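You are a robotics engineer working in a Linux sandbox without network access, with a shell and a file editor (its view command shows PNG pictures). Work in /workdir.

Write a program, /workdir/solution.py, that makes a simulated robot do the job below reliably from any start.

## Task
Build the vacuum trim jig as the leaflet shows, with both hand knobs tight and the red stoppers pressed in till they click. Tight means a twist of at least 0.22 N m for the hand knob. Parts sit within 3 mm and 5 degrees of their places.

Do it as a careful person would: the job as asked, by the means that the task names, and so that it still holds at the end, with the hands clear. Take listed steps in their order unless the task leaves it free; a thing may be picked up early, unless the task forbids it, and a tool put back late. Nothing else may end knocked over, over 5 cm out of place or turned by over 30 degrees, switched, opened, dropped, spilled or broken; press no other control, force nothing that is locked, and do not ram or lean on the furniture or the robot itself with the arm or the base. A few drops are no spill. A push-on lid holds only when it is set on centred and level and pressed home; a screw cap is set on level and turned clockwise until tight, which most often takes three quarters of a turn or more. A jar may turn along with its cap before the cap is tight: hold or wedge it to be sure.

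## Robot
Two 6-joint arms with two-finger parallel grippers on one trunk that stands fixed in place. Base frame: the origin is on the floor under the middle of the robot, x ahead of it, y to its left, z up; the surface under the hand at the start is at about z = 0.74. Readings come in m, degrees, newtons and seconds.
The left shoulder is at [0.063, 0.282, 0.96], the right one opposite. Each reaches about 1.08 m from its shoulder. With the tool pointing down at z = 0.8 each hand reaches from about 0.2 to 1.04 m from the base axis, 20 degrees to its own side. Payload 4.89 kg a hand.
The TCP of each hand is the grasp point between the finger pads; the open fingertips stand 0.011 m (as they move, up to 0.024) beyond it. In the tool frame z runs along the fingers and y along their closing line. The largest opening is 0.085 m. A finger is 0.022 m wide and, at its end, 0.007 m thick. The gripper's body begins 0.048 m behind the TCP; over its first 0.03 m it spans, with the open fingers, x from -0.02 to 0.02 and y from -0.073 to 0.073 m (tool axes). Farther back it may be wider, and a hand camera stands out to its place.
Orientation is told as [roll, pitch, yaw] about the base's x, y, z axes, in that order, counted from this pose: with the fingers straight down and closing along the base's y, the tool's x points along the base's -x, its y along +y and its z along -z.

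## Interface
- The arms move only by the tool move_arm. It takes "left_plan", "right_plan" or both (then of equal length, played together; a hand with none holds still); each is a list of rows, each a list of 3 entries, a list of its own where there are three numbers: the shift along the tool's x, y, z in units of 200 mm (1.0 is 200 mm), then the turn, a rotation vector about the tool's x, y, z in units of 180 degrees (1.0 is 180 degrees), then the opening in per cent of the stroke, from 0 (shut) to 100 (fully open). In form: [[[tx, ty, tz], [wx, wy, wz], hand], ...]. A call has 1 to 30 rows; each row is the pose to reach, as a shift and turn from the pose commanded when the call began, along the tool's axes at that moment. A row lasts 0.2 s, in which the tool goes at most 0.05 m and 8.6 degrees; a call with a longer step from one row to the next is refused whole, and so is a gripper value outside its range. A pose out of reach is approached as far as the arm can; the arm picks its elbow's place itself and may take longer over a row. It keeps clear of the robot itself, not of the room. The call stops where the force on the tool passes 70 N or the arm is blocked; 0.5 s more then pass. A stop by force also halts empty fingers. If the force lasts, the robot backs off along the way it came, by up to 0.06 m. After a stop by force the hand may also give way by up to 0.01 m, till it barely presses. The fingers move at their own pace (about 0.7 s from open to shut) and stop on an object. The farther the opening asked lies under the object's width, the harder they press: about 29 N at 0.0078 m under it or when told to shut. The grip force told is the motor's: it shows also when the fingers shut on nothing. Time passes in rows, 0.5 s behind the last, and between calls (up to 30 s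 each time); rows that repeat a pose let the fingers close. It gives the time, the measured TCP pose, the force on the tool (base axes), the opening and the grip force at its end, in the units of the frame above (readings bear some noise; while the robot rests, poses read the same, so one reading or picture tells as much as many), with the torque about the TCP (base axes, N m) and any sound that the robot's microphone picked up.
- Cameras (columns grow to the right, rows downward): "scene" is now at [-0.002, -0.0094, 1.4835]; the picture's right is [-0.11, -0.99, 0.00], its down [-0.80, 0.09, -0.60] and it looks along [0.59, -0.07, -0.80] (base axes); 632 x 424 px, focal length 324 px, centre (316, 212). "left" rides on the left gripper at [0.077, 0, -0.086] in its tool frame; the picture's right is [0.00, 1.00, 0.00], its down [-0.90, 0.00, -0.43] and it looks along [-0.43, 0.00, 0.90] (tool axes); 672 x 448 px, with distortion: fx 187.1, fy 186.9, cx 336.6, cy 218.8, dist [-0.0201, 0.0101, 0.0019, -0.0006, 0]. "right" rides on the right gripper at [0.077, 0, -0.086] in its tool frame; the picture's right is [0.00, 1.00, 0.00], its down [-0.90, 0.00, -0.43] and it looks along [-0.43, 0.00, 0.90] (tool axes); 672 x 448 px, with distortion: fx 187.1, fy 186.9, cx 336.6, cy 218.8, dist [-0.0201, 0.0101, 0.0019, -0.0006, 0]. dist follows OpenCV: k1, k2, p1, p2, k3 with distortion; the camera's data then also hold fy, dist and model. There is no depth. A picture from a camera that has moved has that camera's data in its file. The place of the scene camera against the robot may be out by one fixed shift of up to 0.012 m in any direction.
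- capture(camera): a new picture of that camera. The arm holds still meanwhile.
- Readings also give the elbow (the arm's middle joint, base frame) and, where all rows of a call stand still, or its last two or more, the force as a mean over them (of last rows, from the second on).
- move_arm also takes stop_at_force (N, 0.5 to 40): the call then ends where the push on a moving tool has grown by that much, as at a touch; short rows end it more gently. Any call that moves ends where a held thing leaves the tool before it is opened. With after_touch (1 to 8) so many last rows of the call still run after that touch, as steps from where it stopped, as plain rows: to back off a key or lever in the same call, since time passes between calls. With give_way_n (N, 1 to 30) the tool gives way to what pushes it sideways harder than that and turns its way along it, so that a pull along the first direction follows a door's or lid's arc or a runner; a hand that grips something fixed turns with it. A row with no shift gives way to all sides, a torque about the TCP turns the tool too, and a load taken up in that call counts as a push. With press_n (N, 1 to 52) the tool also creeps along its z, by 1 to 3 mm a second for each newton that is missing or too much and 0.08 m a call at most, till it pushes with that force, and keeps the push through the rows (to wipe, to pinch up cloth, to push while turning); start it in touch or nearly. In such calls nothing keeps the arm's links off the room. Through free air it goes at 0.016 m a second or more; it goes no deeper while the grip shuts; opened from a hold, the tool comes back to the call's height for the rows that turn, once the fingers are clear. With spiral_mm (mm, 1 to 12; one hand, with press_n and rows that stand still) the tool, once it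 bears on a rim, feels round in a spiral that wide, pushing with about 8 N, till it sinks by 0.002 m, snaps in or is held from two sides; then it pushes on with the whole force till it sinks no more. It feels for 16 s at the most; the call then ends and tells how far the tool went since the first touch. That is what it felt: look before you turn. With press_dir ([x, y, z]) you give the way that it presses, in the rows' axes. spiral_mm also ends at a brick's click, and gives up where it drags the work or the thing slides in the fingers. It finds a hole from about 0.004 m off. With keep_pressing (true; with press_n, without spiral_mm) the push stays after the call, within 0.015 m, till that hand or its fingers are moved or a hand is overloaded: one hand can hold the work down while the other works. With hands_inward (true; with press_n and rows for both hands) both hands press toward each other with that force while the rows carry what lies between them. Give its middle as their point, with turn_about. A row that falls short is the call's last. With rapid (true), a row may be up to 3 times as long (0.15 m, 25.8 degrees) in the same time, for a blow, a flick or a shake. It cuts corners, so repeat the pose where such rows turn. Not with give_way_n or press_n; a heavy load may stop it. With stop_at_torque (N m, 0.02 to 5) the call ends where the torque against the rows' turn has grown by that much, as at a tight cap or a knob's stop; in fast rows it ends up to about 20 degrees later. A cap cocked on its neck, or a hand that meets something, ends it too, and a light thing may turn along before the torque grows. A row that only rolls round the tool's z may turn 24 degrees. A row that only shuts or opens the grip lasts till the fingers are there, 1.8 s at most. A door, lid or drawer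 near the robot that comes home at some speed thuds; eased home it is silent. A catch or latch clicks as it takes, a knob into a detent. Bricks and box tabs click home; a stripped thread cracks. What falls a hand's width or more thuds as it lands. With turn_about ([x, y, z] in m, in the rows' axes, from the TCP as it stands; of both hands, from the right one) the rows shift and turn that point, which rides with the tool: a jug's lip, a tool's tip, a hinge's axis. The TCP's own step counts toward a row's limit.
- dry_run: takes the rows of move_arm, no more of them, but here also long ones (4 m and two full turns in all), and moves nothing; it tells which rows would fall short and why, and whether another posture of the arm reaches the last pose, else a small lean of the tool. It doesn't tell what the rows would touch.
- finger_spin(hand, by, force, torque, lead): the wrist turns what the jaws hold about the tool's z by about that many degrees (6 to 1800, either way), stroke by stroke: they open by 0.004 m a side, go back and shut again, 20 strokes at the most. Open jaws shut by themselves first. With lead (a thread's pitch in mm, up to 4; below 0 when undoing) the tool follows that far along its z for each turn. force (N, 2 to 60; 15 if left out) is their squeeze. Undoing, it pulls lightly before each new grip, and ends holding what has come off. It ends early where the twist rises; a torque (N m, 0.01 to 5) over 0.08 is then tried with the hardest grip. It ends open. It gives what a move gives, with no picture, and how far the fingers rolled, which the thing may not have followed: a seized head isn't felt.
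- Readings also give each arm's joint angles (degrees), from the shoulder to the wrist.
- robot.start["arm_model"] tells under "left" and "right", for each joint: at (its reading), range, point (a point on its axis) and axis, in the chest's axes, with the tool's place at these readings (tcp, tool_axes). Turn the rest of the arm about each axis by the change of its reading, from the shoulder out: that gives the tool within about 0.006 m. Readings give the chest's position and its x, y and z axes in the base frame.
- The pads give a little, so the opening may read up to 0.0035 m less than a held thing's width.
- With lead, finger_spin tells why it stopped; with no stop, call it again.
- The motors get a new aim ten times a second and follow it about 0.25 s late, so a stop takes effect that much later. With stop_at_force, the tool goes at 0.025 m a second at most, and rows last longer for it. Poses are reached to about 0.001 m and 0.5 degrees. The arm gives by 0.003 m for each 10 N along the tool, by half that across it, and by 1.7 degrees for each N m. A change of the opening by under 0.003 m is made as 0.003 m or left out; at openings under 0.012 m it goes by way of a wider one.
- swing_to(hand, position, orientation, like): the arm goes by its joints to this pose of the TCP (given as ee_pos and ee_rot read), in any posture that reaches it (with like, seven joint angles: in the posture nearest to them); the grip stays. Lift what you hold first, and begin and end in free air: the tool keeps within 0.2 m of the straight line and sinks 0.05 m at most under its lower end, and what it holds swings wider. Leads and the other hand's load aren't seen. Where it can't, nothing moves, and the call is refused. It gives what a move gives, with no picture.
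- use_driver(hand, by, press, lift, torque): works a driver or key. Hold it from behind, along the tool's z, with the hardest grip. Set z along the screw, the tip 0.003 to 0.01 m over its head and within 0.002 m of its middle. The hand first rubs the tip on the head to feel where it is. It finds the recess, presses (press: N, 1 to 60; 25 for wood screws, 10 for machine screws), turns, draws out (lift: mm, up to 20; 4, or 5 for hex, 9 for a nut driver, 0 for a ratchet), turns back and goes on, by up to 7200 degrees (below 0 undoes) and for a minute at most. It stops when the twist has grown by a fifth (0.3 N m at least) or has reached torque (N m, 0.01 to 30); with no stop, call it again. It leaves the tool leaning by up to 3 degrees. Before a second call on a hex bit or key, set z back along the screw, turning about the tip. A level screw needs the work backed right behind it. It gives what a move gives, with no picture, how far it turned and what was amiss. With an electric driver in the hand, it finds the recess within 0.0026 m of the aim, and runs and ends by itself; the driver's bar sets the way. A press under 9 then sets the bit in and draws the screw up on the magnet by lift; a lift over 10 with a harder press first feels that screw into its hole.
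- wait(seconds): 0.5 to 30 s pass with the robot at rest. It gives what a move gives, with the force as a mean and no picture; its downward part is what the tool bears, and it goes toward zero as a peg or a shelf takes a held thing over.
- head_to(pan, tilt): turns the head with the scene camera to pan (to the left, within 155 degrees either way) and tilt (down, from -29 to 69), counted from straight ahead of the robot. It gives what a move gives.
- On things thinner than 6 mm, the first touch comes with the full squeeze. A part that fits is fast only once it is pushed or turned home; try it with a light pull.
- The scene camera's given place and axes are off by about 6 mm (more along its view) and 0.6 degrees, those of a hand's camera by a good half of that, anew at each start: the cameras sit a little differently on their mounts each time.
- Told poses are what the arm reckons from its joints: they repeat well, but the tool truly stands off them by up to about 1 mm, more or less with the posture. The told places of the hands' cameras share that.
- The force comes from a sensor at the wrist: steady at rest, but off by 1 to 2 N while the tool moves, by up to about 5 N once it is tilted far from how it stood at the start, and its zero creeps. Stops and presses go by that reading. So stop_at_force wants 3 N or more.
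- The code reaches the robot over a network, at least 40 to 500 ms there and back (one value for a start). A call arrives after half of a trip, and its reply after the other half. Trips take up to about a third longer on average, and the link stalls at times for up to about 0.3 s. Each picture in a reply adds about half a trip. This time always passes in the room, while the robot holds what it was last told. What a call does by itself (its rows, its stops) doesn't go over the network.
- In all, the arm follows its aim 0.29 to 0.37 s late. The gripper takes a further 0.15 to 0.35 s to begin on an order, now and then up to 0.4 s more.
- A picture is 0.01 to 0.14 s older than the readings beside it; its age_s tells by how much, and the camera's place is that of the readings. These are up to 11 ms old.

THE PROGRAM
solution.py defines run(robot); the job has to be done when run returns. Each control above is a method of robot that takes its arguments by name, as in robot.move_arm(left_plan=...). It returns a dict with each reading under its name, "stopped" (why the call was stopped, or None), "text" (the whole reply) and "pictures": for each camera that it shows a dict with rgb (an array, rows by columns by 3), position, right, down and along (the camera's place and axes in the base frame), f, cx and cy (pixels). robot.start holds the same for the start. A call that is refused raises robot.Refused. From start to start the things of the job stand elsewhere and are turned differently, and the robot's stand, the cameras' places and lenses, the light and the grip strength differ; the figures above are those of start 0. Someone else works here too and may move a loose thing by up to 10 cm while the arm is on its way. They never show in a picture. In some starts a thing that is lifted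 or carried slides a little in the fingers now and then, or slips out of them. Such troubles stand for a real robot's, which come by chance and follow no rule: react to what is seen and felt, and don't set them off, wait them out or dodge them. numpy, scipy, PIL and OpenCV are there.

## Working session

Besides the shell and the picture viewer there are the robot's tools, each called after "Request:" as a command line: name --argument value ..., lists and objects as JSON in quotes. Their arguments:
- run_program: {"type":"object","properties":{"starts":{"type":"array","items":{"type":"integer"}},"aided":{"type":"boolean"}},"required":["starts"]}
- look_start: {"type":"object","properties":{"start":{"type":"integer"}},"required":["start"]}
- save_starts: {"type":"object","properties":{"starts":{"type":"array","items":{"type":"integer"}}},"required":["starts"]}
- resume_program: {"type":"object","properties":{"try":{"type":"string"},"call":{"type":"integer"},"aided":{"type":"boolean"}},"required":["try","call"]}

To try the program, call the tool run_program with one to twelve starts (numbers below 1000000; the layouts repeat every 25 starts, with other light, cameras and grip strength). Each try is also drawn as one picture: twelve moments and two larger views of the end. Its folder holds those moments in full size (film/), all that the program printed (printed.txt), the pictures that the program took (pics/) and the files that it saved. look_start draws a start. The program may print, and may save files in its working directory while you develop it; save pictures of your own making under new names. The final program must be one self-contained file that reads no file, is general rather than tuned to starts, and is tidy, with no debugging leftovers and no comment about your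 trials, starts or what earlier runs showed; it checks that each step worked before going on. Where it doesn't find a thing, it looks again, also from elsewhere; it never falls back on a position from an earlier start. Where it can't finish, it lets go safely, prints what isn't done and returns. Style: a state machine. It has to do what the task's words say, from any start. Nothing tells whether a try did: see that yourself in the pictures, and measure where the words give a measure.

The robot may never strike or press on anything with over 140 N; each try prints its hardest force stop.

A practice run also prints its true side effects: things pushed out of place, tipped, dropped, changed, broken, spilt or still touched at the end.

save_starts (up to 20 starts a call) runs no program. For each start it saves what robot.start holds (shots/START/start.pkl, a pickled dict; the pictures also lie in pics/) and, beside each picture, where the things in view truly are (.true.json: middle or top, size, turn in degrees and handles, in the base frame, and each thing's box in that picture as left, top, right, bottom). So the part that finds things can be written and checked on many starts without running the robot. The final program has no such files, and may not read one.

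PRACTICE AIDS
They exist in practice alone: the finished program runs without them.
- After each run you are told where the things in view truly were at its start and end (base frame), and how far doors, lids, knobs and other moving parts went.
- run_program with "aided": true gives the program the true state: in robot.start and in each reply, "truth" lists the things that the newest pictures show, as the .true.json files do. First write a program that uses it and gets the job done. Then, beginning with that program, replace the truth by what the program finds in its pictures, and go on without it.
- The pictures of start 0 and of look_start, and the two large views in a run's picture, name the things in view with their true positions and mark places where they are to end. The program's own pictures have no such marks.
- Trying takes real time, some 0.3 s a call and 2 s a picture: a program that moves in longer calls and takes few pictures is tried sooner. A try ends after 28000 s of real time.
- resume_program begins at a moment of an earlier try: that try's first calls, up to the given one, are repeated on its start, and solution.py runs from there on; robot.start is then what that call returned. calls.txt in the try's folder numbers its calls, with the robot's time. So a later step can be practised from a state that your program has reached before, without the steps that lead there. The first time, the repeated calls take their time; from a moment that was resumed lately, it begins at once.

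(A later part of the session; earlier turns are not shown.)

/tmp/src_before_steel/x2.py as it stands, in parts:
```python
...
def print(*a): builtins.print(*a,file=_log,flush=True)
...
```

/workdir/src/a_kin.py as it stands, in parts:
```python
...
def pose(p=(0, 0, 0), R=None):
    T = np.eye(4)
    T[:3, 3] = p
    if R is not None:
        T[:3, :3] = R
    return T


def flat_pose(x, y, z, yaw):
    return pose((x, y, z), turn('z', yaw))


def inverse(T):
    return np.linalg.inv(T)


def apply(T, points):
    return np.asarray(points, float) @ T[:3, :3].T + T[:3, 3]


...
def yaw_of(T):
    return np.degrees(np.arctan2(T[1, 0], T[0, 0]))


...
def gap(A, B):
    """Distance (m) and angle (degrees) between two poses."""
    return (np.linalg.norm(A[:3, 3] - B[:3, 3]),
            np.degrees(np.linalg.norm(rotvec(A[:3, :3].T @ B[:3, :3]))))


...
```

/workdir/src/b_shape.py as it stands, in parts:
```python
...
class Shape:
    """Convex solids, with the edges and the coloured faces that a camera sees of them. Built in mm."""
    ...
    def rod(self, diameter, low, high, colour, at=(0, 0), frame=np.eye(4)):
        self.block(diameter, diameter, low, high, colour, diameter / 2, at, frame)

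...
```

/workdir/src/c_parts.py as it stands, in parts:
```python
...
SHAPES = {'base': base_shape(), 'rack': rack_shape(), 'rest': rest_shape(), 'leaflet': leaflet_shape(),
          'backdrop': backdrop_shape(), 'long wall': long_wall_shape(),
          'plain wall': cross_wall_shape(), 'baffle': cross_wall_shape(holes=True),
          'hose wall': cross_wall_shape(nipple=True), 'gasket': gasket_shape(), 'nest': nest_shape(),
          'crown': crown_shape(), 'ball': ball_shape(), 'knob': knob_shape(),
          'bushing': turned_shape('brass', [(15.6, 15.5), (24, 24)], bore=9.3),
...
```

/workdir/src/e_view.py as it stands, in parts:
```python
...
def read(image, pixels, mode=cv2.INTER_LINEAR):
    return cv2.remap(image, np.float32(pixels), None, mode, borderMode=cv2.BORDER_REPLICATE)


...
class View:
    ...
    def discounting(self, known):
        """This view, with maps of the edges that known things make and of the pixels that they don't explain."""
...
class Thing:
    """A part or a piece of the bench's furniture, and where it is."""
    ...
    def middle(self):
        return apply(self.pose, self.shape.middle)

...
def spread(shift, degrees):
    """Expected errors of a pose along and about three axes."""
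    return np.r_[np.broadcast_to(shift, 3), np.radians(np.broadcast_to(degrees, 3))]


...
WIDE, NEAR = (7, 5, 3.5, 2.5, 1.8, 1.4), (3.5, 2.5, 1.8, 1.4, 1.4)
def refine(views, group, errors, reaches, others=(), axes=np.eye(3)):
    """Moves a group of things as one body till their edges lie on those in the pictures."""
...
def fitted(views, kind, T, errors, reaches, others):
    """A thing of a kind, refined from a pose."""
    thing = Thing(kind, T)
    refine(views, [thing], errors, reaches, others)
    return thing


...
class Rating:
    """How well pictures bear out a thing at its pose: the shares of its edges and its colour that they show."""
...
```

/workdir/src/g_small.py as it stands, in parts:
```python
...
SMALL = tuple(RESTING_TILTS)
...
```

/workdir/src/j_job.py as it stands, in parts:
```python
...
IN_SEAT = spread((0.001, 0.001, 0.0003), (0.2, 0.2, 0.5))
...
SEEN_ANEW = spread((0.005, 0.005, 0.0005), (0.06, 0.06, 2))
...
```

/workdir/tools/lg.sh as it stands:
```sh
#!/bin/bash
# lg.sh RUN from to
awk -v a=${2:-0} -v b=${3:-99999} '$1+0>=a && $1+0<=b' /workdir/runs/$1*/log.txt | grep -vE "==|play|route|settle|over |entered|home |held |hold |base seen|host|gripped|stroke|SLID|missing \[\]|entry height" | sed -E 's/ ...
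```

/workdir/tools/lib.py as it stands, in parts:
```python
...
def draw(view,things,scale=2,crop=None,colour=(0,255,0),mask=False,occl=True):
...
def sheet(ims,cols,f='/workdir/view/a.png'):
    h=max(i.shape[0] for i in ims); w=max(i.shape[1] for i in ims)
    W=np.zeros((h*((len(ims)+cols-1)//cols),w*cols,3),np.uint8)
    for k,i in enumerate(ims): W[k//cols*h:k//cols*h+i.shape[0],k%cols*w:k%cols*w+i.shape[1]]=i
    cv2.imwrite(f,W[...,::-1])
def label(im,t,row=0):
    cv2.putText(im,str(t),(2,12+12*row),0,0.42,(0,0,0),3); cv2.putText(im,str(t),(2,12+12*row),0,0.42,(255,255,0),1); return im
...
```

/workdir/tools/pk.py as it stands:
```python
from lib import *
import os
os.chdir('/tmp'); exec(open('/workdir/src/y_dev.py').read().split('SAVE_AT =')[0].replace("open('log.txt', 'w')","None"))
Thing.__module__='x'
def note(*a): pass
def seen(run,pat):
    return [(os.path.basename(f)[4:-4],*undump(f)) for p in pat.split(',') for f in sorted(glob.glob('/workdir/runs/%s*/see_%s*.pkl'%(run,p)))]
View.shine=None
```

View /workdir/view/a.png

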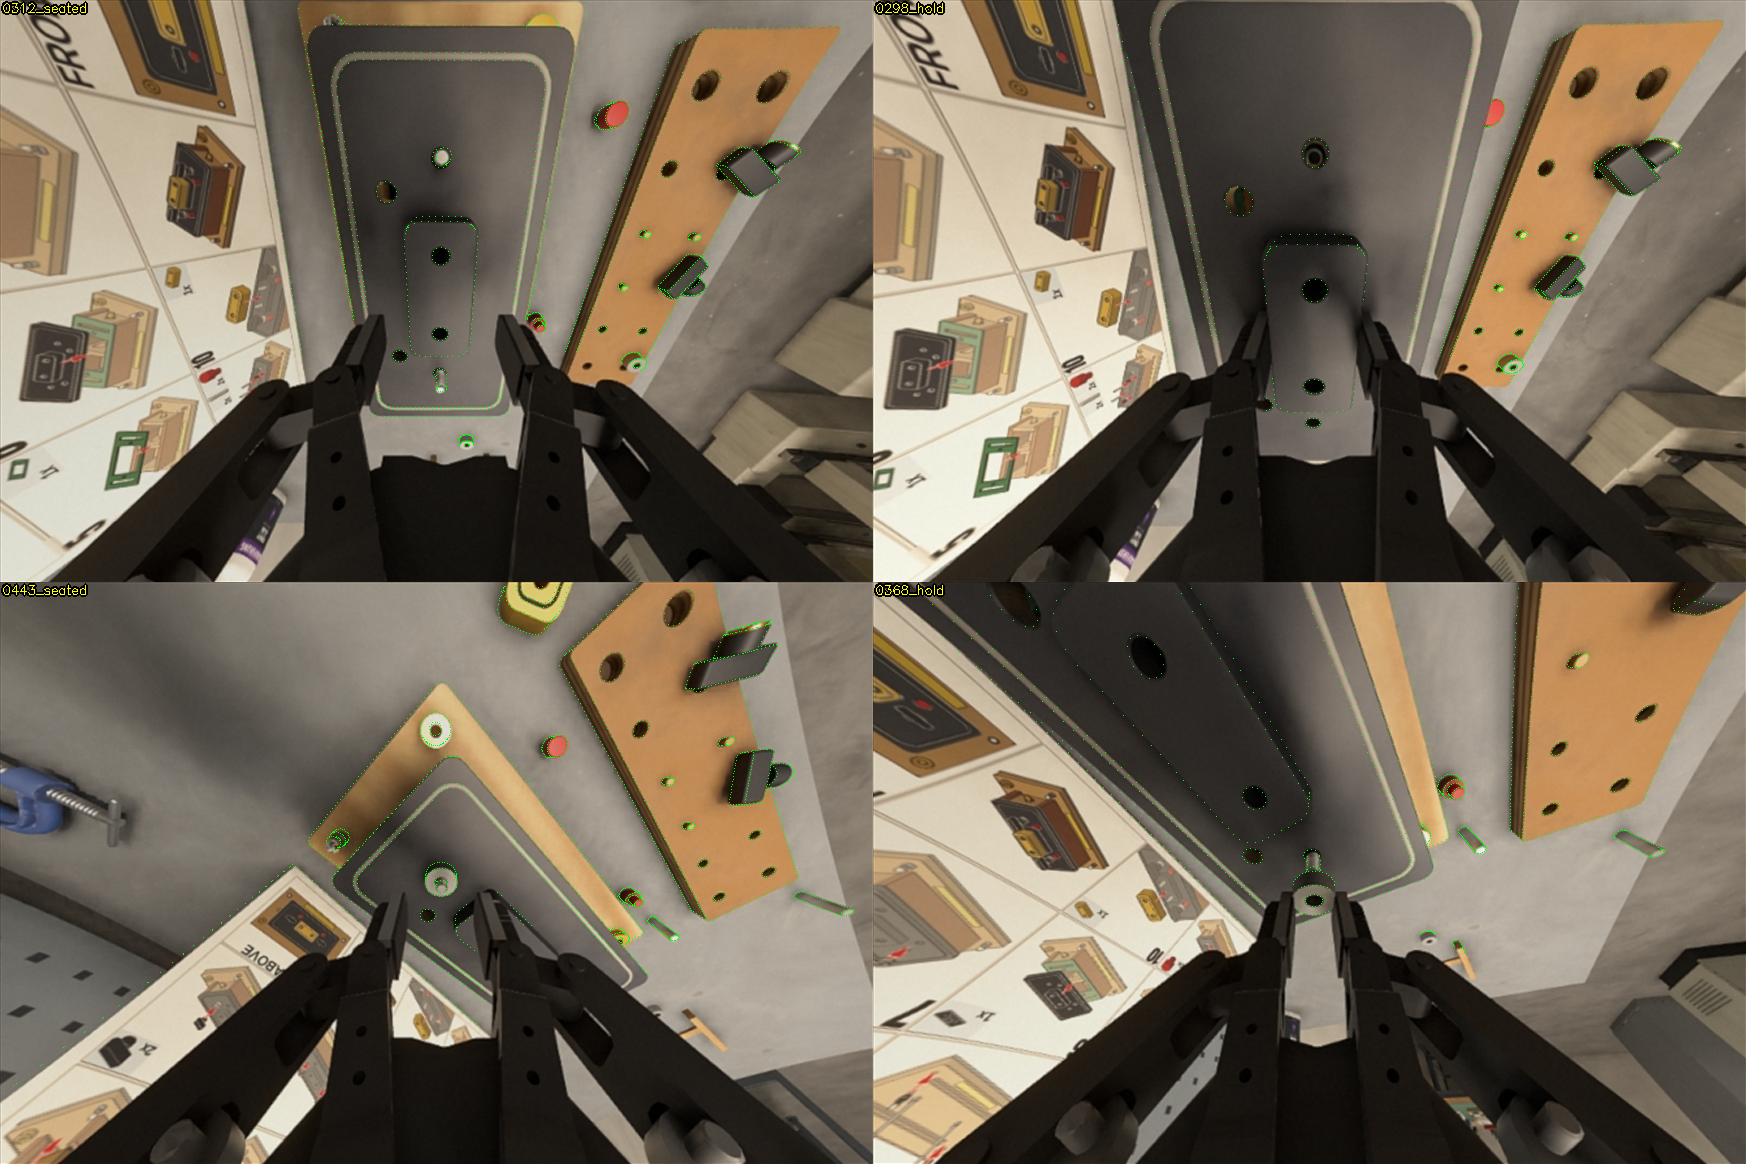

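```bash
cd /workdir/tools; export OMP_NUM_THREADS=1 OPENBLAS_NUM_THREADS=1; cat > /tmp/p.py <<'EOF'
from pk import *
for run in ['042_start153','042_start110','041_start112','040_start114','042_start122','041_start141']:
    print(run); n=0
    for name,views,things in seen(run,'*_seated,*_inspect,*_fetch'):
        base=[t for t in things if t.kind=='base'][0]
        nest=[t for t in things if t.kind=='nest']
        if not nest or abs((inverse(base.pose)@nest[0].pose)[2,3]-0.084)>0.003 or any(t.kind=='knob' and t.pose[2,3]>0.83 for t in things): continue
        nest=nest[0]
        jig=[t for t in things if t is not nest and t.kind not in ('rack','rest','leaflet') and np.abs(apply(inverse(base.pose),t.middle)[:2]).max()<0.16 and abs(apply(inverse(base.pose),t.middle)[1])<0.08 and t.middle[2]<0.835]
        for v in views[:1]:
            v=copy(v); v.known_edges=v.strange=v.shine=None
            N=Thing('nest',base.pose@flat_pose(0,0,0.084,0) if gap(nest.pose,base.pose)[1]<90 else base.pose@flat_pose(0,0,0.084,180))
            oth=[t for t in things if t is not nest]
            refine([v],[N],SEEN_ANEW,WIDE,oth)
            rn=Rating([v],N,oth)
            if rn.length<150: continue
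            out=[]
            for vv,reach in ((v,WIDE),(v.discounting([N]),NEAR)):
                D=N.pose@inverse(flat_pose(0,0,0.084,0 if gap(nest.pose,base.pose)[1]<90 else 180))@inverse(base.pose)
                g=[Thing(t.kind,D@t.pose) for t in [base]+[t for t in jig if t is not base]]
                refine([vv],g,SEEN_ANEW if reach is WIDE else IN_SEAT,reach,[N]+[t for t in oth if t not in jig])
                r=[Rating([vv],t,[N]+[u for u in g if u is not t]) for t in g if t.kind not in SMALL]
                L=sum(x.length for x in r)
                E=inverse(g[0].pose)@N.pose
                out.append('o(%5.1f %5.1f %5.1f) yaw %5.2f L%4.0f e%.2f'%(E[0,3]*1e3,E[1,3]*1e3,E[2,3]*1e3-84,(yaw_of(E)+90)%180-90,L,sum(x.length*x.edges for x in r)/max(L,1)))
            print('  ',name,'nest L%.0f e%.2f'%(rn.length,rn.edges),' | '.join(out)); n+=1
        if n>7: break
EOF
PYTHONPATH=.:$PYTHONPATH python /tmp/p.py
```

```text
   0.0 began Sat Dec 26 22:25:00 2026
042_start153
   0312_seated nest L576 e0.77 o(  0.4  -1.5   0.9) yaw -0.14 L 156 e0.50 | o(  0.4  -0.1   0.0) yaw  0.06 L  31 e0.66
   0443_seated nest L368 e0.87 o( -1.2   0.3   0.1) yaw -0.04 L 153 e0.88 | o( -1.0   0.2   0.1) yaw -0.03 L 152 e0.88
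   0523_seated nest L531 e0.82 o( -1.3   0.2   0.3) yaw -0.04 L 105 e0.78 | o(  0.3   0.3  -0.1) yaw -0.04 L 101 e0.77
042_start110
   0309_seated nest L577 e0.80 o( -1.8   1.6   0.6) yaw  0.02 L 159 e0.75 | o( -0.7  -0.8   0.0) yaw  0.08 L  48 e0.76
   0613_seated nest L616 e0.86 o( -0.9  -0.8   0.2) yaw  0.07 L 202 e0.89 | o( -0.6  -0.7   0.1) yaw  0.05 L 200 e0.88
   1109_inspect nest L297 e0.41 o( -1.1  -3.6  -0.0) yaw  0.00 L 292 e0.86 | o( -1.0  -3.4  -0.1) yaw -0.00 L 282 e0.88
   1121_inspect nest L269 e0.55 o( -0.1  -3.7   0.0) yaw  0.08 L 277 e0.90 | o(  0.5  -2.1  -0.0) yaw -0.50 L 277 e0.38
041_start112
   0277_seated nest L575 e0.78 o( -1.0   1.3   1.2) yaw  0.22 L 208 e0.64 | o( -0.6  -0.4   0.1) yaw  0.20 L  92 e0.86
   0298_seated nest L458 e0.89 o( -0.7  -0.2   0.2) yaw  0.15 L 250 e0.88 | o( -0.6  -0.2   0.1) yaw  0.15 L 249 e0.89
   0327_seated nest L673 e0.84 o( -0.9  -0.2   0.2) yaw  0.14 L 216 e0.82 | o( -0.8  -0.1   0.1) yaw  0.13 L 213 e0.83
   0334_fetch nest L274 e0.63 o( -0.8   0.6  -0.1) yaw -0.16 L 374 e0.79 | o( -0.9   0.6  -0.2) yaw  0.01 L 294 e0.77
040_start114
   0359_seated nest L572 e0.79 o(  0.0   1.1   0.9) yaw  0.03 L 151 e0.83 | o( -0.3   0.3   0.0) yaw -0.10 L  37 e0.84
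   0377_seated nest L685 e0.78 o( -0.9   0.1   0.2) yaw -0.08 L 218 e0.83 | o( -0.6   0.1   0.1) yaw -0.09 L 215 e0.85
   0395_seated nest L690 e0.76 o( -0.8   0.2   0.2) yaw -0.20 L 224 e0.80 | o( -0.7   0.3   0.1) yaw -0.20 L 220 e0.82
042_start122
   0292_seated nest L564 e0.78 o( -0.8   0.6   1.3) yaw  0.20 L 208 e0.70 | o( -0.3  -0.3   0.0) yaw  0.24 L  89 e0.86
   0313_seated nest L447 e0.87 o( -0.4  -0.2  -0.0) yaw  0.20 L 245 e0.86 | o( -0.3  -0.2  -0.0) yaw  0.19 L 243 e0.87
   0335_seated nest L696 e0.84 o( -0.5  -0.2   0.3) yaw  0.22 L 239 e0.81 | o( -0.2  -0.2   0.1) yaw  0.19 L 214 e0.83
041_start141
   0334_seated nest L577 e0.77 o(  1.3   0.1   0.0) yaw  0.02 L 207 e0.86 | o(  0.9  -0.1   0.1) yaw  0.02 L 105 e0.88
   0356_seated nest L390 e0.87 o(  1.2   0.2   0.0) yaw -0.07 L 194 e0.88 | o(  1.1   0.0  -0.0) yaw -0.06 L 192 e0.89
   0380_seated nest L614 e0.81 o(  0.9   0.1  -0.1) yaw -0.06 L 169 e0.81 | o(  0.8   0.0  -0.0) yaw -0.05 L 167 e0.81
   0338_inspect nest L205 e0.69 o(  1.1   0.6  -0.2) yaw -0.00 L 266 e0.78 | o(  1.1   0.5  -0.2) yaw  0.00 L 260 e0.78
   0340_fetch nest L193 e0.75 o(  1.0   0.6  -0.2) yaw -0.04 L 369 e0.76 | o(  1.0   0.6  -0.1) yaw -0.05 L 339 e0.76
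   0417_fetch nest L303 e0.74 o( -0.6   0.2  -0.4) yaw -0.05 L 485 e0.64 | o( -0.6   0.0  -0.3) yaw -0.03 L 466 e0.65
   0436_fetch nest L521 e0.76 o(  1.3   0.3   0.2) yaw -0.06 L 325 e0.59 | o(  1.2   0.3   0.1) yaw -0.07 L 320 e0.60
```

```bash
cd /workdir/tools; export OMP_NUM_THREADS=1 OPENBLAS_NUM_THREADS=1; sed -n 1,222p ../src/b_shape.py | grep -n "def \|class " ; sed -n '/def rod/,/def ball/p' ../src/b_shape.py; cat > /tmp/p.py <<'EOF'
from pk import *
def studs_shape():
    shape = Shape(1.2)
    for side in (-1, 1): shape.rod(7.7, 96, 112.5, 'steel', (80 * side, 0))
    return shape
SHAPES['studs']=studs_shape()
ims=[]
for run in ['042_start153','042_start110','041_start112','040_start114','042_start122','041_start141','040_start100','041_start117','041_start128','042_start101','042_start124','042_start140','042_start166']:
    n=0; print(run)
    for name,views,things in seen(run,'*_seated'):
        base=[t for t in things if t.kind=='base'][0]
        nest=[t for t in things if t.kind=='nest']
        if not nest or abs((inverse(base.pose)@nest[0].pose)[2,3]-0.084)>0.003 or any(t.kind=='knob' and t.pose[2,3]>0.83 for t in things): continue
        nest=nest[0]; v=copy(views[0]); v.known_edges=v.strange=v.shine=None
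        N=Thing('nest',base.pose@flat_pose(0,0,0.084,0))
        oth=[t for t in things if t is not nest and t is not base]
        refine([v],[N],SEEN_ANEW,WIDE,oth)
        jig=[t for t in things if t is not nest and t.kind not in ('rack','rest','leaflet') and np.abs(apply(inverse(base.pose),t.middle)[:2]).max()<0.16 and abs(apply(inverse(base.pose),t.middle)[1])<0.08 and t.middle[2]<0.835]
        if n==0:
            S=fitted([v],'studs',N.pose@pose((0,0,-0.084)),spread((0.002,0.002,0.0002),(0.01,0.01,0.7)),NEAR,[N]+oth)
            E=inverse(S.pose)@N.pose; r=Rating([v],S,[N]+oth)
            print('  ',name,'studs o(%5.1f %5.1f %5.1f) yaw %5.2f L%4.0f e%.2f'%(E[0,3]*1e3,E[1,3]*1e3,E[2,3]*1e3-84,(yaw_of(E)+90)%180-90,r.length,r.edges))
            ims.append(label(draw(v,[S],4,(300,90,380,320)),run[4:]))
        else:
            D=N.pose@inverse(flat_pose(0,0,0.084,0))@inverse(base.pose)
            g=[Thing(t.kind,D@t.pose) for t in [base]+[t for t in jig if t is not base]]
            refine([v],g,SEEN_ANEW,WIDE,[N]+[t for t in oth if t not in jig])
            E=inverse(g[0].pose)@N.pose
            print('  ',name,'      o(%5.1f %5.1f %5.1f) yaw %5.2f'%(E[0,3]*1e3,E[1,3]*1e3,E[2,3]*1e3-84,(yaw_of(E)+90)%180-90), 'ring at', [np.round(apply(inverse(N.pose),t.pose[:3,3])[:2]*1e3,1) for t in things[-1:] if t.kind=='ring'])
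        n+=1
sheet(ims[:6],6)
EOF
PYTHONPATH=.:$PYTHONPATH python /tmp/p.py
```

```text
10:def rounded(length, width, corner=0.0):
20:def circle(diameter):
24:def resample(line, spacing):
34:def evenly_turned(count):
39:def crossing(solid, origins, rays):
49:class Hull:
52:    def __init__(self, pieces, normals):
59:    def beyond(self, other, poses):
67:    def distance(self, other, poses):
72:class Shape:
75:    def __init__(self, spacing):
86:    def line(self, points, frame=np.eye(4), spacing=None):
90:    def loop(self, outline, z, at=(0, 0), frame=np.eye(4)):
94:    def paint(self, outline, z, colour, at=(0, 0), frame=np.eye(4)):
102:    def solid(self, outline, low, high, at=(0, 0), frame=np.eye(4)):
111:    def skin(self, outline, low, high, colour, at=(0, 0), frame=np.eye(4)):
127:    def block(self, length, width, low, high, colour, corner=0.0, at=(0, 0), frame=np.eye(4), bevel=0.0):
143:    def rod(self, diameter, low, high, colour, at=(0, 0), frame=np.eye(4)):
146:    def ball(self, diameter, z, colour):
155:    def corners(self):
159:    def hull(self):
163:    def middle(self):
167:    def radius(self):
170:    def sketch(self, count):
181:    def hides(self, points, eye):
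189:    def gleam(self, eyes, ups, areas):
196:    def outline(self, eyes):
218:    def showing(self, eyes):
    def rod(self, diameter, low, high, colour, at=(0, 0), frame=np.eye(4)):
        self.block(diameter, diameter, low, high, colour, diameter / 2, at, frame)

    def ball(self, diameter, z, colour):
   0.0 began Sat Dec 26 22:25:47 2026
042_start153
   0312_seated studs o(  0.7  -0.2  -0.0) yaw  0.05 L  29 e0.56
   0443_seated       o( -1.2   0.3   0.1) yaw -0.04 ring at [array([-80. ,   0.3])]
   0523_seated       o( -1.3   0.2   0.3) yaw -0.04 ring at [array([80.1,  0.5])]
042_start110
   0309_seated studs o( -0.1  -1.1   0.0) yaw  0.09 L  29 e0.60
   0613_seated       o( -0.9  -0.8   0.2) yaw  0.07 ring at [array([80.7,  0. ])]
041_start112
   0277_seated studs o( -0.4   0.0   0.0) yaw  0.42 L  28 e0.59
   0298_seated       o( -0.7  -0.2   0.2) yaw  0.15 ring at [array([80.7, -0.9])]
   0327_seated       o( -0.9  -0.2   0.2) yaw  0.14 ring at [array([-79.2,  -0.3])]
040_start114
   0359_seated studs o(  0.3   0.1  -0.0) yaw -0.04 L  29 e0.66
   0377_seated       o( -0.9   0.1   0.2) yaw -0.08 ring at [array([-79.5,  -0.8])]
   0395_seated       o( -0.8   0.2   0.2) yaw -0.20 ring at [array([80.6, -0.6])]
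042_start122
   0292_seated studs o(  0.3  -0.5   0.0) yaw  0.13 L  27 e0.61
   0313_seated       o( -0.4  -0.2  -0.0) yaw  0.20 ring at [array([80.3, -0.4])]
   0335_seated       o( -0.5  -0.2   0.3) yaw  0.22 ring at [array([-79. ,   0.5])]
041_start141
   0334_seated studs o(  0.1  -0.0  -0.0) yaw  0.18 L  28 e0.59
   0356_seated       o(  1.2   0.2   0.0) yaw -0.07 ring at [array([78.3,  0.3])]
   0380_seated       o(  0.9   0.1  -0.1) yaw -0.06 ring at [array([-81.4,   0.4])]
040_start100
   0298_seated studs o( -1.1   0.3  -0.0) yaw  0.05 L  27 e0.59
   0316_seated       o( -0.3   0.3   0.3) yaw  0.24 ring at [array([80.7,  0.1])]
   0337_seated       o( -0.4   0.3   0.2) yaw  0.27 ring at [array([-79.2,   0.5])]
041_start117
   0273_seated studs o( -0.5  -0.2   0.0) yaw -0.12 L  28 e0.72
   0293_seated       o(  0.1  -0.0  -0.0) yaw -0.04 ring at [array([-79.5,  -0. ])]
   0311_seated       o( -0.0   0.1  -0.1) yaw -0.00 ring at [array([80.4,  0.1])]
041_start128
   0337_seated studs o( -0.8   0.0  -0.0) yaw  0.02 L  28 e0.66
   0355_seated       o( -0.2   0.2  -0.0) yaw  0.05 ring at [array([80.8, -0.5])]
   0373_seated       o( -1.3  -0.3  -0.7) yaw  0.05 ring at [array([-78.5,  -0.1])]
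042_start101
   0311_seated studs o( -0.6   0.0   0.0) yaw -0.38 L  29 e0.57
   0329_seated       o( -0.7   0.4   0.1) yaw -0.11 ring at [array([81.2, -0.1])]
   0347_seated       o( -0.9   0.5   0.3) yaw -0.11 ring at [array([-78.7,  -0.8])]
042_start124
   0309_seated studs o( -0.1   0.1  -0.0) yaw -0.18 L  27 e0.57
   0353_seated       o(  0.8  -0.7  -0.2) yaw -0.03 ring at [array([79.8,  0.4])]
   0375_seated       o(  0.7  -0.8   0.2) yaw  0.01 ring at [array([-80.2,   0.2])]
042_start140
   0273_seated studs o(  0.1   0.1   0.0) yaw -0.12 L  29 e0.56
   0308_seated       o( -0.1   0.5  -0.1) yaw  0.22 ring at [array([-79.5,  -0.8])]
042_start166
   0507_seated studs o( -0.1   0.7  -0.0) yaw  0.21 L  30 e0.55
   0534_seated       o(  0.8  -0.7   0.1) yaw  0.01 ring at [array([79.6,  0.2])]
   0551_seated       o(  0.5  -0.5   0.0) yaw  0.10 ring at [array([-80.2,   0.2])]
```

View /workdir/view/a.png

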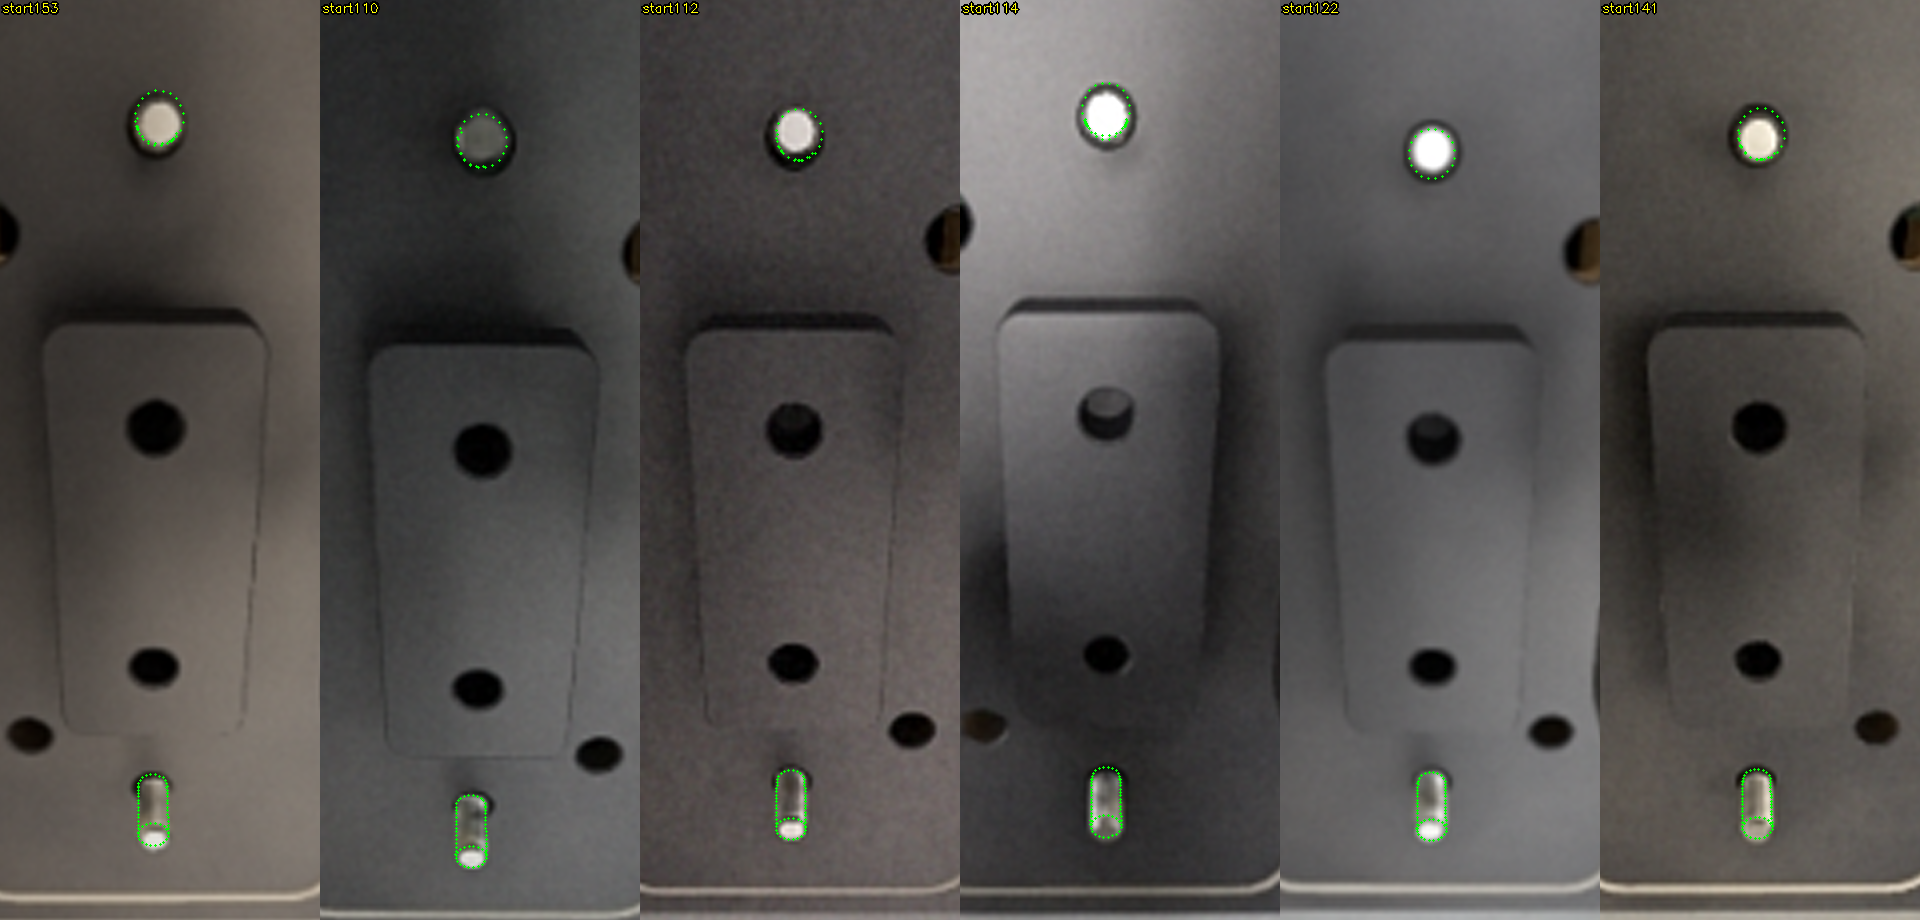

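```bash
cd /workdir/tools; export OMP_NUM_THREADS=1 OPENBLAS_NUM_THREADS=1; python - <<'EOF'
s=open('/tmp/p.py').read()
s=s.replace("for side in (-1, 1): shape.rod(7.7, 96, 112.5, 'steel', (80 * side, 0))","""for side in (-1, 1):
        shape.rod(6.4, 112.9, 113, 'steel', (80 * side, 0))""")
s=s.replace("        else:\n            D=","        elif 0:\n            D=").replace("ims[:6],6","ims[:12],12").replace("draw(v,[S],4,(300,90,380,320))","draw(v,[S],4,(320,90,360,320))")
open('/tmp/p2.py','w').write(s)
EOF
PYTHONPATH=.:$PYTHONPATH python /tmp/p2.py | paste - -
```

```text
   0.0 began Sat Dec 26 22:26:10 2026	042_start153
   0312_seated studs o( -0.3  -0.4  -0.0) yaw  0.01 L  16 e0.86	042_start110
   0309_seated studs o( -0.1  -0.6  -0.0) yaw  0.18 L  17 e0.60	041_start112
   0277_seated studs o( -0.8  -0.2  -0.0) yaw  0.11 L  16 e0.89	040_start114
   0359_seated studs o( -0.7  -0.1  -0.0) yaw -0.17 L  16 e0.76	042_start122
   0292_seated studs o( -0.3  -0.5  -0.0) yaw  0.19 L  15 e0.91	041_start141
   0334_seated studs o(  1.0  -0.3  -0.0) yaw  0.08 L  16 e0.83	040_start100
   0298_seated studs o( -0.0   0.5  -0.0) yaw  0.20 L  16 e0.87	041_start117
   0273_seated studs o(  0.1  -0.1  -0.0) yaw  0.01 L  16 e0.81	041_start128
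   0337_seated studs o( -1.1   0.1  -0.0) yaw -0.00 L  15 e0.82	042_start101
   0311_seated studs o( -0.7   0.4  -0.0) yaw -0.10 L  16 e0.89	042_start124
   0309_seated studs o( -0.2  -0.4  -0.0) yaw -0.01 L  14 e0.84	042_start140
   0273_seated studs o( -0.1   0.3  -0.0) yaw  0.19 L  17 e0.93	042_start166
   0507_seated studs o(  0.9   0.6  -0.0) yaw  0.09 L  17 e0.90	
```

View /workdir/view/a.png

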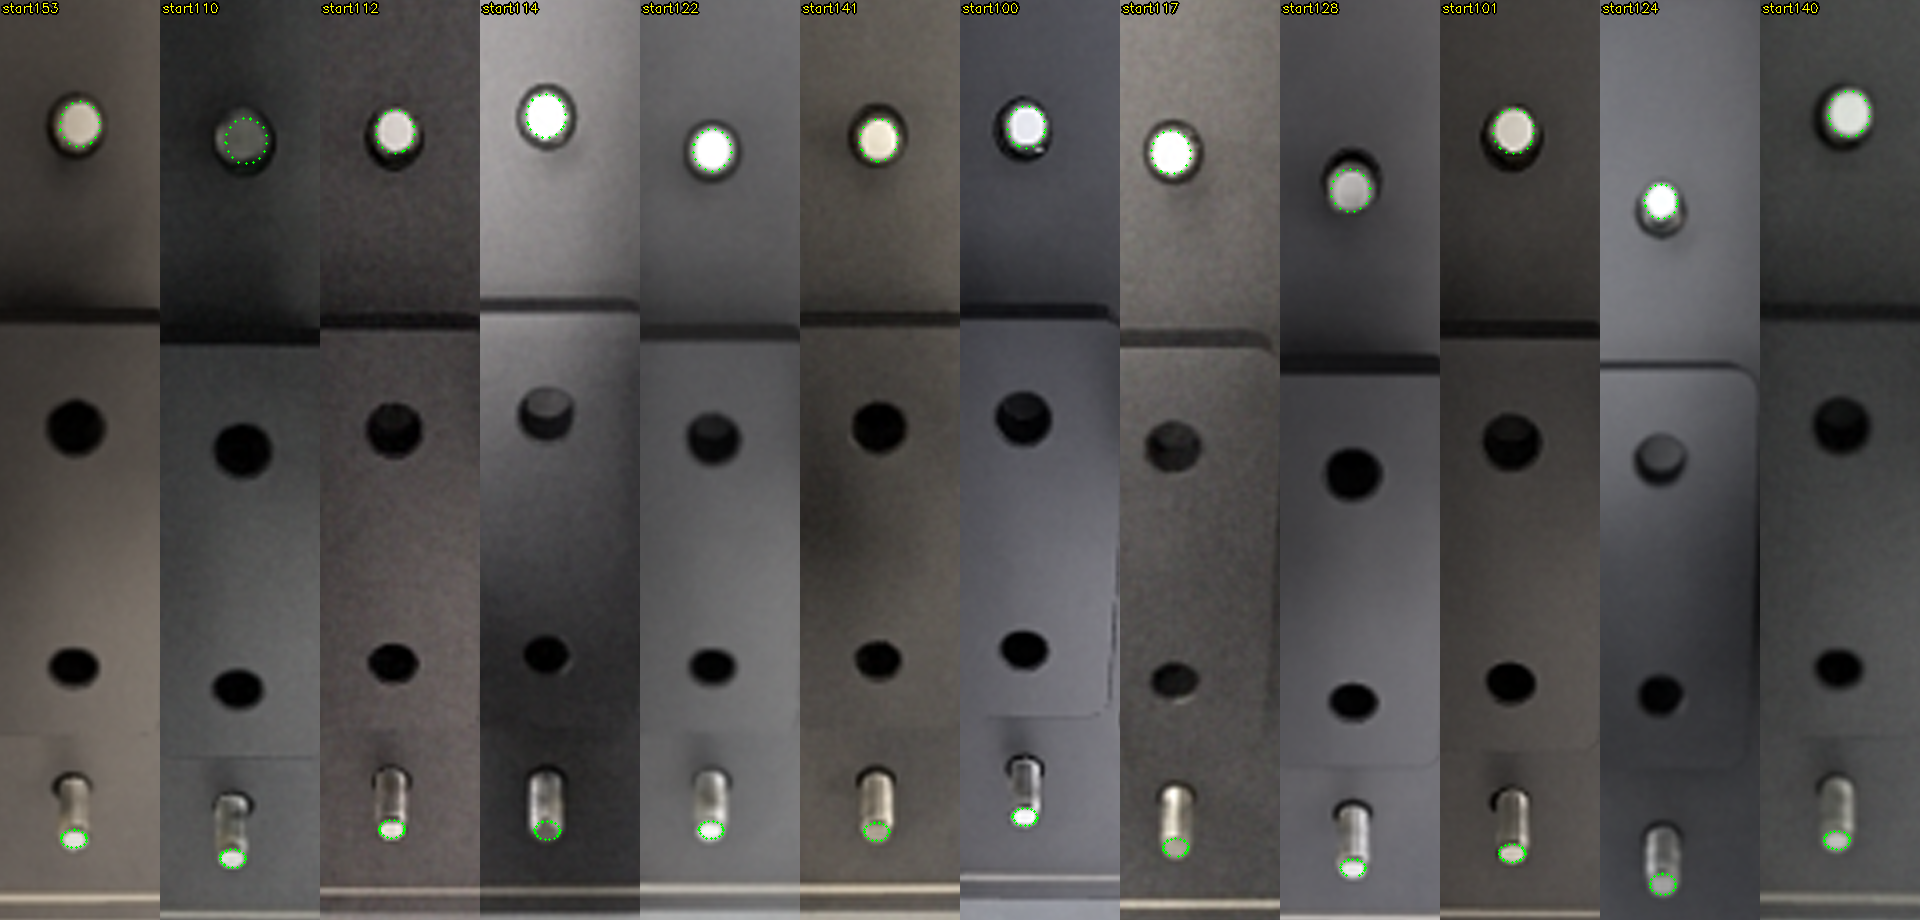

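```bash
cd /workdir; grep -E "base seen|SEATED|over part|entered part|home part|RETRY|host|hold |height|plan|gripped|UPSET|found|search|IN ITS" runs/042*_start153/log.txt | awk '$1>1715' | sed -E 's/np.float64//g; s/ +/ /g' | cut -c1-150; grep -E "SEATED dowel" runs/042*_start153/log.txt
```

```text
1718.4 press height -1.7 [-2.5 -1.8 24.1] tilt 10
1719.8 == plan call 774 real 3981 cpu 294 mem 663 crown
1719.8 plan crown right cost 0.8 tilts 0 0 w 0.042 seat [ 0. 0. 112.] drop 0.0
1729.1 gripped 42.2 for 42.0 33.6
1733.0 hold [-3.34 0.03 5.22] [-0.01 -2.89 0.19]
1733.0 base seen [-0.22 0.15 -0.63] [-0.04 -0.02 0.08] length 598 edges 0.63
1733.0 host dowel [-0.24 -0.25] edges 0.00
1733.0 host dowel [-0.12 -0.23] edges 0.00
1738.5 over part off [ 0.13 0.04 20.53] [-0.19 0.01 0.07] F [-0.1 0.7 1.3] T [ 0.08 -0.12 -0.03]
1740.1 entered part off [ 0.59 0.02 20.33] [-0.19 -0.29 0.17] F [-0.5 -0.5 0.7] T [ 0.14 -0.11 -0.04]
1740.1 RETRY crown
1741.3 hold [-0.23 -0.01 0.31] [-0.02 -0.2 0.07]
1741.3 base seen [ 0.33 -0.14 -0.46] [-0.05 -0.04 -0. ] length 593 edges 0.68
1741.3 host dowel [-0.28 -0.25] edges 0.00
1741.3 host dowel [-0.16 -0.22] edges 0.00
1748.9 over part off [-0.31 0.08 20.24] [-0.48 -0.09 0.22] F [-0.3 0.4 -0.1] T [-0.02 -0.03 -0.02]
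1750.4 entered part off [ 0.51 0.11 19.84] [-0.48 -0.39 0.21] F [ 0. -0.3 0.5] T [ 0.06 -0.01 -0.04]
1750.4 RETRY crown
1751.6 hold [ 0.01 -0.01 0.02] [0.01 0.01 0.01]
1751.6 base seen [-0.07 -0.08 -0.32] [-0.05 -0.03 -0.01] length 593 edges 0.69
1751.6 host dowel [-0.27 -0.24] edges 0.00
1751.6 host dowel [-0.14 -0.22] edges 0.00
1760.8 over part off [ 0.22 0.17 19.98] [0.21 0.13 0.17] F [-0.5 -0.2 -1. ] T [ 0.01 -0.05 -0.02]
1762.4 entered part off [ 1.13 0.12 20.08] [0.21 0.03 0.17] F [ 0. -0.1 1.1] T [ 0.07 -0.02 -0.05]
1762.4 RETRY crown
1763.7 hold [ 0.02 -0.01 -0.01] [ 0. -0. 0.01]
1763.7 base seen [-0.02 -0.01 -0.47] [-0.05 -0.03 -0.05] length 594 edges 0.69
1763.7 host dowel [-0.27 -0.23] edges 0.00
1763.7 host dowel [-0.15 -0.2 ] edges 0.00
1765.5 over part off [-0.67 -0.21 20.23] [-0.09 0.33 -0.28] F [0.3 0.4 1.5] T [ 0.06 0.02 -0.01]
1767.1 entered part off [-0.71 0.09 19.94] [-0.09 -0.07 -0.28] F [-0.3 -0.1 1. ] T [ 0.04 -0.06 -0.03]
1767.1 RETRY crown
1769.2 hold [-0.05 -0.01 -0.05] [ 0.02 -0.15 -0. ]
1769.2 base seen [ 0.04 0.23 -0.39] [-0.05 -0.03 0.05] length 581 edges 0.69
1769.2 host dowel [-0.27 -0.24] edges 0.00
1769.2 host dowel [-0.15 -0.21] edges 0.00
1779.5 over part off [ 0.25 0.62 20. ] [-0.11 -0.43 0.07] F [ 0.2 0.4 -0.5] T [-0.03 0.04 -0.05]
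1781.2 entered part off [ 1.04 0.53 19.71] [-0.21 -0.83 0.18] F [-0.1 0.2 0.3] T [ 0.02 -0.05 -0.03]
1781.2 RETRY crown
1782.6 hold [ 0.19 -0.01 0.14] [ 0.03 0.38 -0.03]
1782.6 base seen [ 0.08 -0.42 -0.46] [-0.04 -0.05 -0.02] length 595 edges 0.68
1782.6 host dowel [-0.31 -0.26] edges 0.00
1782.6 host dowel [-0.19 -0.24] edges 0.00
1786.2 over part off [ 0.13 -0.73 19.94] [ 0.16 -0.14 0.21] F [-0.3 0.7 -0.5] T [-0.08 -0.01 -0.03]
1787.8 entered part off [ 0.58 -0.89 19.65] [ 0.16 -0.44 0.21] F [-0.6 0.3 0.1] T [-0.03 -0.11 -0.03]
1787.8 RETRY crown
1789.2 hold [-0.07 -0.01 -0.06] [ 0.04 -0.14 0.01]
1789.2 base seen [-0.12 0.06 -0.47] [-0.06 -0.03 -0.03] length 596 edges 0.70
1789.2 host dowel [-0.28 -0.2 ] edges 0.00
1789.2 host dowel [-0.15 -0.18] edges 0.00
1793.9 over part off [ 0.19 0.29 20.1 ] [-0.08 0.32 0.24] F [-0.2 0.7 0.2] T [-0.07 -0.05 -0.04]
1795.5 entered part off [-0.15 0.52 20.2 ] [-0.08 0.32 0.24] F [0.6 0.1 0.7] T [ 0.06 0.03 -0.03]
1795.5 RETRY crown
1801.2 hold [-0.62 -0.04 1.56] [-0.04 -1.64 0.08]
1806.0 == search call 831 real 4200 cpu 297 mem 663 crown
1806.0 search [ 399.42 -165.31 15.01]
1816.8 == plan call 837 real 4222 cpu 298 mem 663 crown
1816.8 plan crown right cost 0.8 tilts 0 0 w 0.042 seat [ 0. 0. 112.] drop 0.0
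1827.2 gripped 42.2 for 42.0 34.2
1829.0 UPSET stopped in row 6 (right hand): the held thing left the tool; the commanded pose is now the measured one
1833.5 == search call 843 real 4245 cpu 298 mem 663 crown
1833.5 search [ 399.23 -167.28 15.01]
1849.0 found crown [ 429.18 -160.36 11.06] tilt 0
1849.0 == plan call 850 real 4276 cpu 304 mem 663 crown
1849.0 plan crown right cost 0.8 tilts 0 0 w 0.042 seat [ 0. 0. 112.] drop 0.0
1863.1 gripped 42.2 for 42.0 33.5
1867.8 hold [ 0.31 -0.03 0.69] [ 0.18 0.04 -0.03]
1867.8 base seen [ 0.17 0.35 -0.61] [-0.01 -0.03 -0.03] length 584 edges 0.69
1867.8 host dowel [-0.28 -0.32] edges 0.00
1867.8 host dowel [-0.15 -0.29] edges 0.00
1875.4 over part off [-0.78 -0.21 19.88] [0.32 0.14 0.16] F [-0.2 0.7 -1.1] T [-0.09 0.01 -0.02]
1877.3 entered part off [-0.63 -0.07 14.38] [0.32 0.14 0.16] F [ 0. 0.5 -0.7] T [-0.06 0. -0.04]
1879.1 home part off [-0.1 -0.5 0.28] [0.22 0.04 0.16] F [0.3 0.4 0.6] T [-0.03 -0.07 -0.05]
1879.1 hold [ 0.02 0.01 -0. ] [-0.05 0.1 0.01]
1879.1 height 1.3
1881.4 base seen [ 0.06 -0.18 -0.47] [-0.04 -0.04 0.02] length 599 edges 0.70
1881.4 SEATED crown [-0.42 -0.87 0.4 ] [ 0.06 -0.11 0.14] level [-0.36 -0.85 0.19] edges 0.93 colour 0.98
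1403.1 SEATED dowel [-0.11 -0.8   0.51] [0.14 0.12 0.  ] level [-0.2  -0.35  0.02] edges 0.56 colour 0.78
1439.7 SEATED dowel [-0.13 -0.75  0.49] [ 0.06  0.13 -0.  ] level [-0.08 -0.32  0.02] edges 0.55 colour 0.80
```

```bash
cd /workdir; tools/lg.sh 042_start166 120 620 170
```

```text
 122.6 inspect ball moved 1.0 1.6 tilt 2 ball 45/0.58 ball 43/0.57 dowel 24/0.39 ring -4/0.22
 122.6 plan ball left cost 1.5 tilts 14 15 w 0.016 seat [-153. -66. 11.] drop 0.006
 137.2 fetch ball moved 1.0 0.0 edges 0.35 colour 0.71 len 37
 151.2 height 12.2
 151.2 RETRY ball
 164.2 height 12.2
 164.2 RETRY ball
 170.6 height 12.3
 170.6 RETRY ball
 179.6 height 12.5
 179.6 RETRY ball
 192.9 height 12.6
 192.9 RETRY ball
 199.2 height 6.8
 201.8 SEATED ball [-0.02 -0.15 -0.2 ] [-0.05 -0.18 0. ] edges 0.57 colour 0.65
 217.4 inspect ball moved 13.8 168.7 tilt 93 ball 13/0.14 ball 58/0.23 dowel 63/0.57 ring 4/0.28
 217.4 plan ball right cost 1.3 tilts 0 0 w 0.042 seat ASIDE 93 drop 0.0
 225.8 fetch ball moved 1.1 0.5 edges 0.25 colour 1.00 len 35
 230.1 search [143.79 202. 15. ]
 240.7 LOST dowel
 240.7 LOST ball
 240.7 found dowel [151.46 203.22 4.76] tilt 90
 240.7 found ball [113.38 202.71 7.73] tilt 92
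 254.6 inspect ball moved 8.1 5.1 tilt 88 ball 34/0.20 ball 46/0.18 dowel 73/0.50 ring 11/0.25
 254.6 SETBACK 2 the ball is not where it was
 254.6 LOST ball
 254.6 LOST dowel
 254.6 LOST dowel
 254.6 search [113.38 202.71 15. ]
 273.4 found ball [159.73 203.84 5.74] tilt 90
 273.4 found dowel [108.98 200.81 10.28] tilt 90
 273.4 found dowel [ 71.91 200.94 4.68] tilt 90
 288.1 inspect ball moved 3.7 5.8 tilt 92 ball 47/0.22 ball 55/0.22 dowel 61/0.38 ring 28/0.17
 288.1 plan ball left cost inf tilts 88 165 w 0.016 seat [153. -66. 11.] drop 0.0
 306.6 inspect ball moved 2.9 1.9 tilt 90 ball 62/0.21 ball 73/0.23 dowel 75/0.57 ring 30/0.14
 306.6 plan ball left cost inf tilts 90 165 w 0.016 seat [153. -66. 11.] drop 0.0
 306.6 SETBACK 4 the hand finds no way to take the ball
 306.6 DRAG ball right [-74.11 -30.12 0. ] cost 2.0
 324.0 LOST ball
 324.0 search [232.62 171.29 15. ]
 339.4 LOST baffle
 339.4 LOST dowel
 339.4 found baffle [155.65 129.97 7.5 ] tilt 89
 339.4 found dowel [159.87 203.67 10.59] tilt 73
 339.4 missing ['ball']
 339.4 search [141.22 140.6 15. ]
 364.4 LOST dowel
 364.4 found dowel [153.06 200.2 12.91] tilt 56
 364.4 missing ['ball']
 364.4 search [108.98 200.81 15. ]
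 382.4 LOST dowel
 382.4 found dowel [160.34 206.05 4.72] tilt 90
 382.4 found ball [119.71 205.29 12.65] tilt 64
 398.6 inspect ball moved 6.0 10.4 tilt 73 ball 7/0.21 ball 21/0.22 dowel 38/0.32 ring -17/0.23
 398.6 SETBACK 5 the ball is not where it was
 398.6 LOST ball
 398.6 LOST dowel
 398.6 LOST dowel
 398.6 search [119.71 205.29 15. ]
 413.9 found dowel [160.28 206.08 6.22] tilt 89
 413.9 missing ['ball', 'dowel']
 413.9 search [ 71.91 200.94 15. ]
 438.1 found dowel [117.62 204.29 4.59] tilt 90
 438.1 missing ['ball']
 438.1 search [160.34 206.05 15. ]
 458.4 LOST dowel
 458.4 found dowel [122.48 204.58 4.63] tilt 90
 458.4 missing ['ball']
 458.4 search [117.62 204.29 15. ]
 477.6 missing ['ball']
 477.6 SETBACK 8 no ball was found
 563.1 LOST dowel
 563.1 found dowel [-207.04 -211.85 17.11] tilt 0
 563.1 found ball [ 105.6 -111.69 15.76] tilt 44
 583.9 inspect ball moved 1.1 5.7 tilt 50 ball 59/0.45 ball 59/0.45 dowel 22/0.21 ring 19/0.19
 583.9 plan ball left cost 3.2 tilts 5 45 w 0.016 seat [153. -66. 11.] drop 0.009000000000000001
 601.5 fetch ball moved 1.0 0.2 edges 0.28 colour 0.90 len 36
 619.0 height 10.4
```

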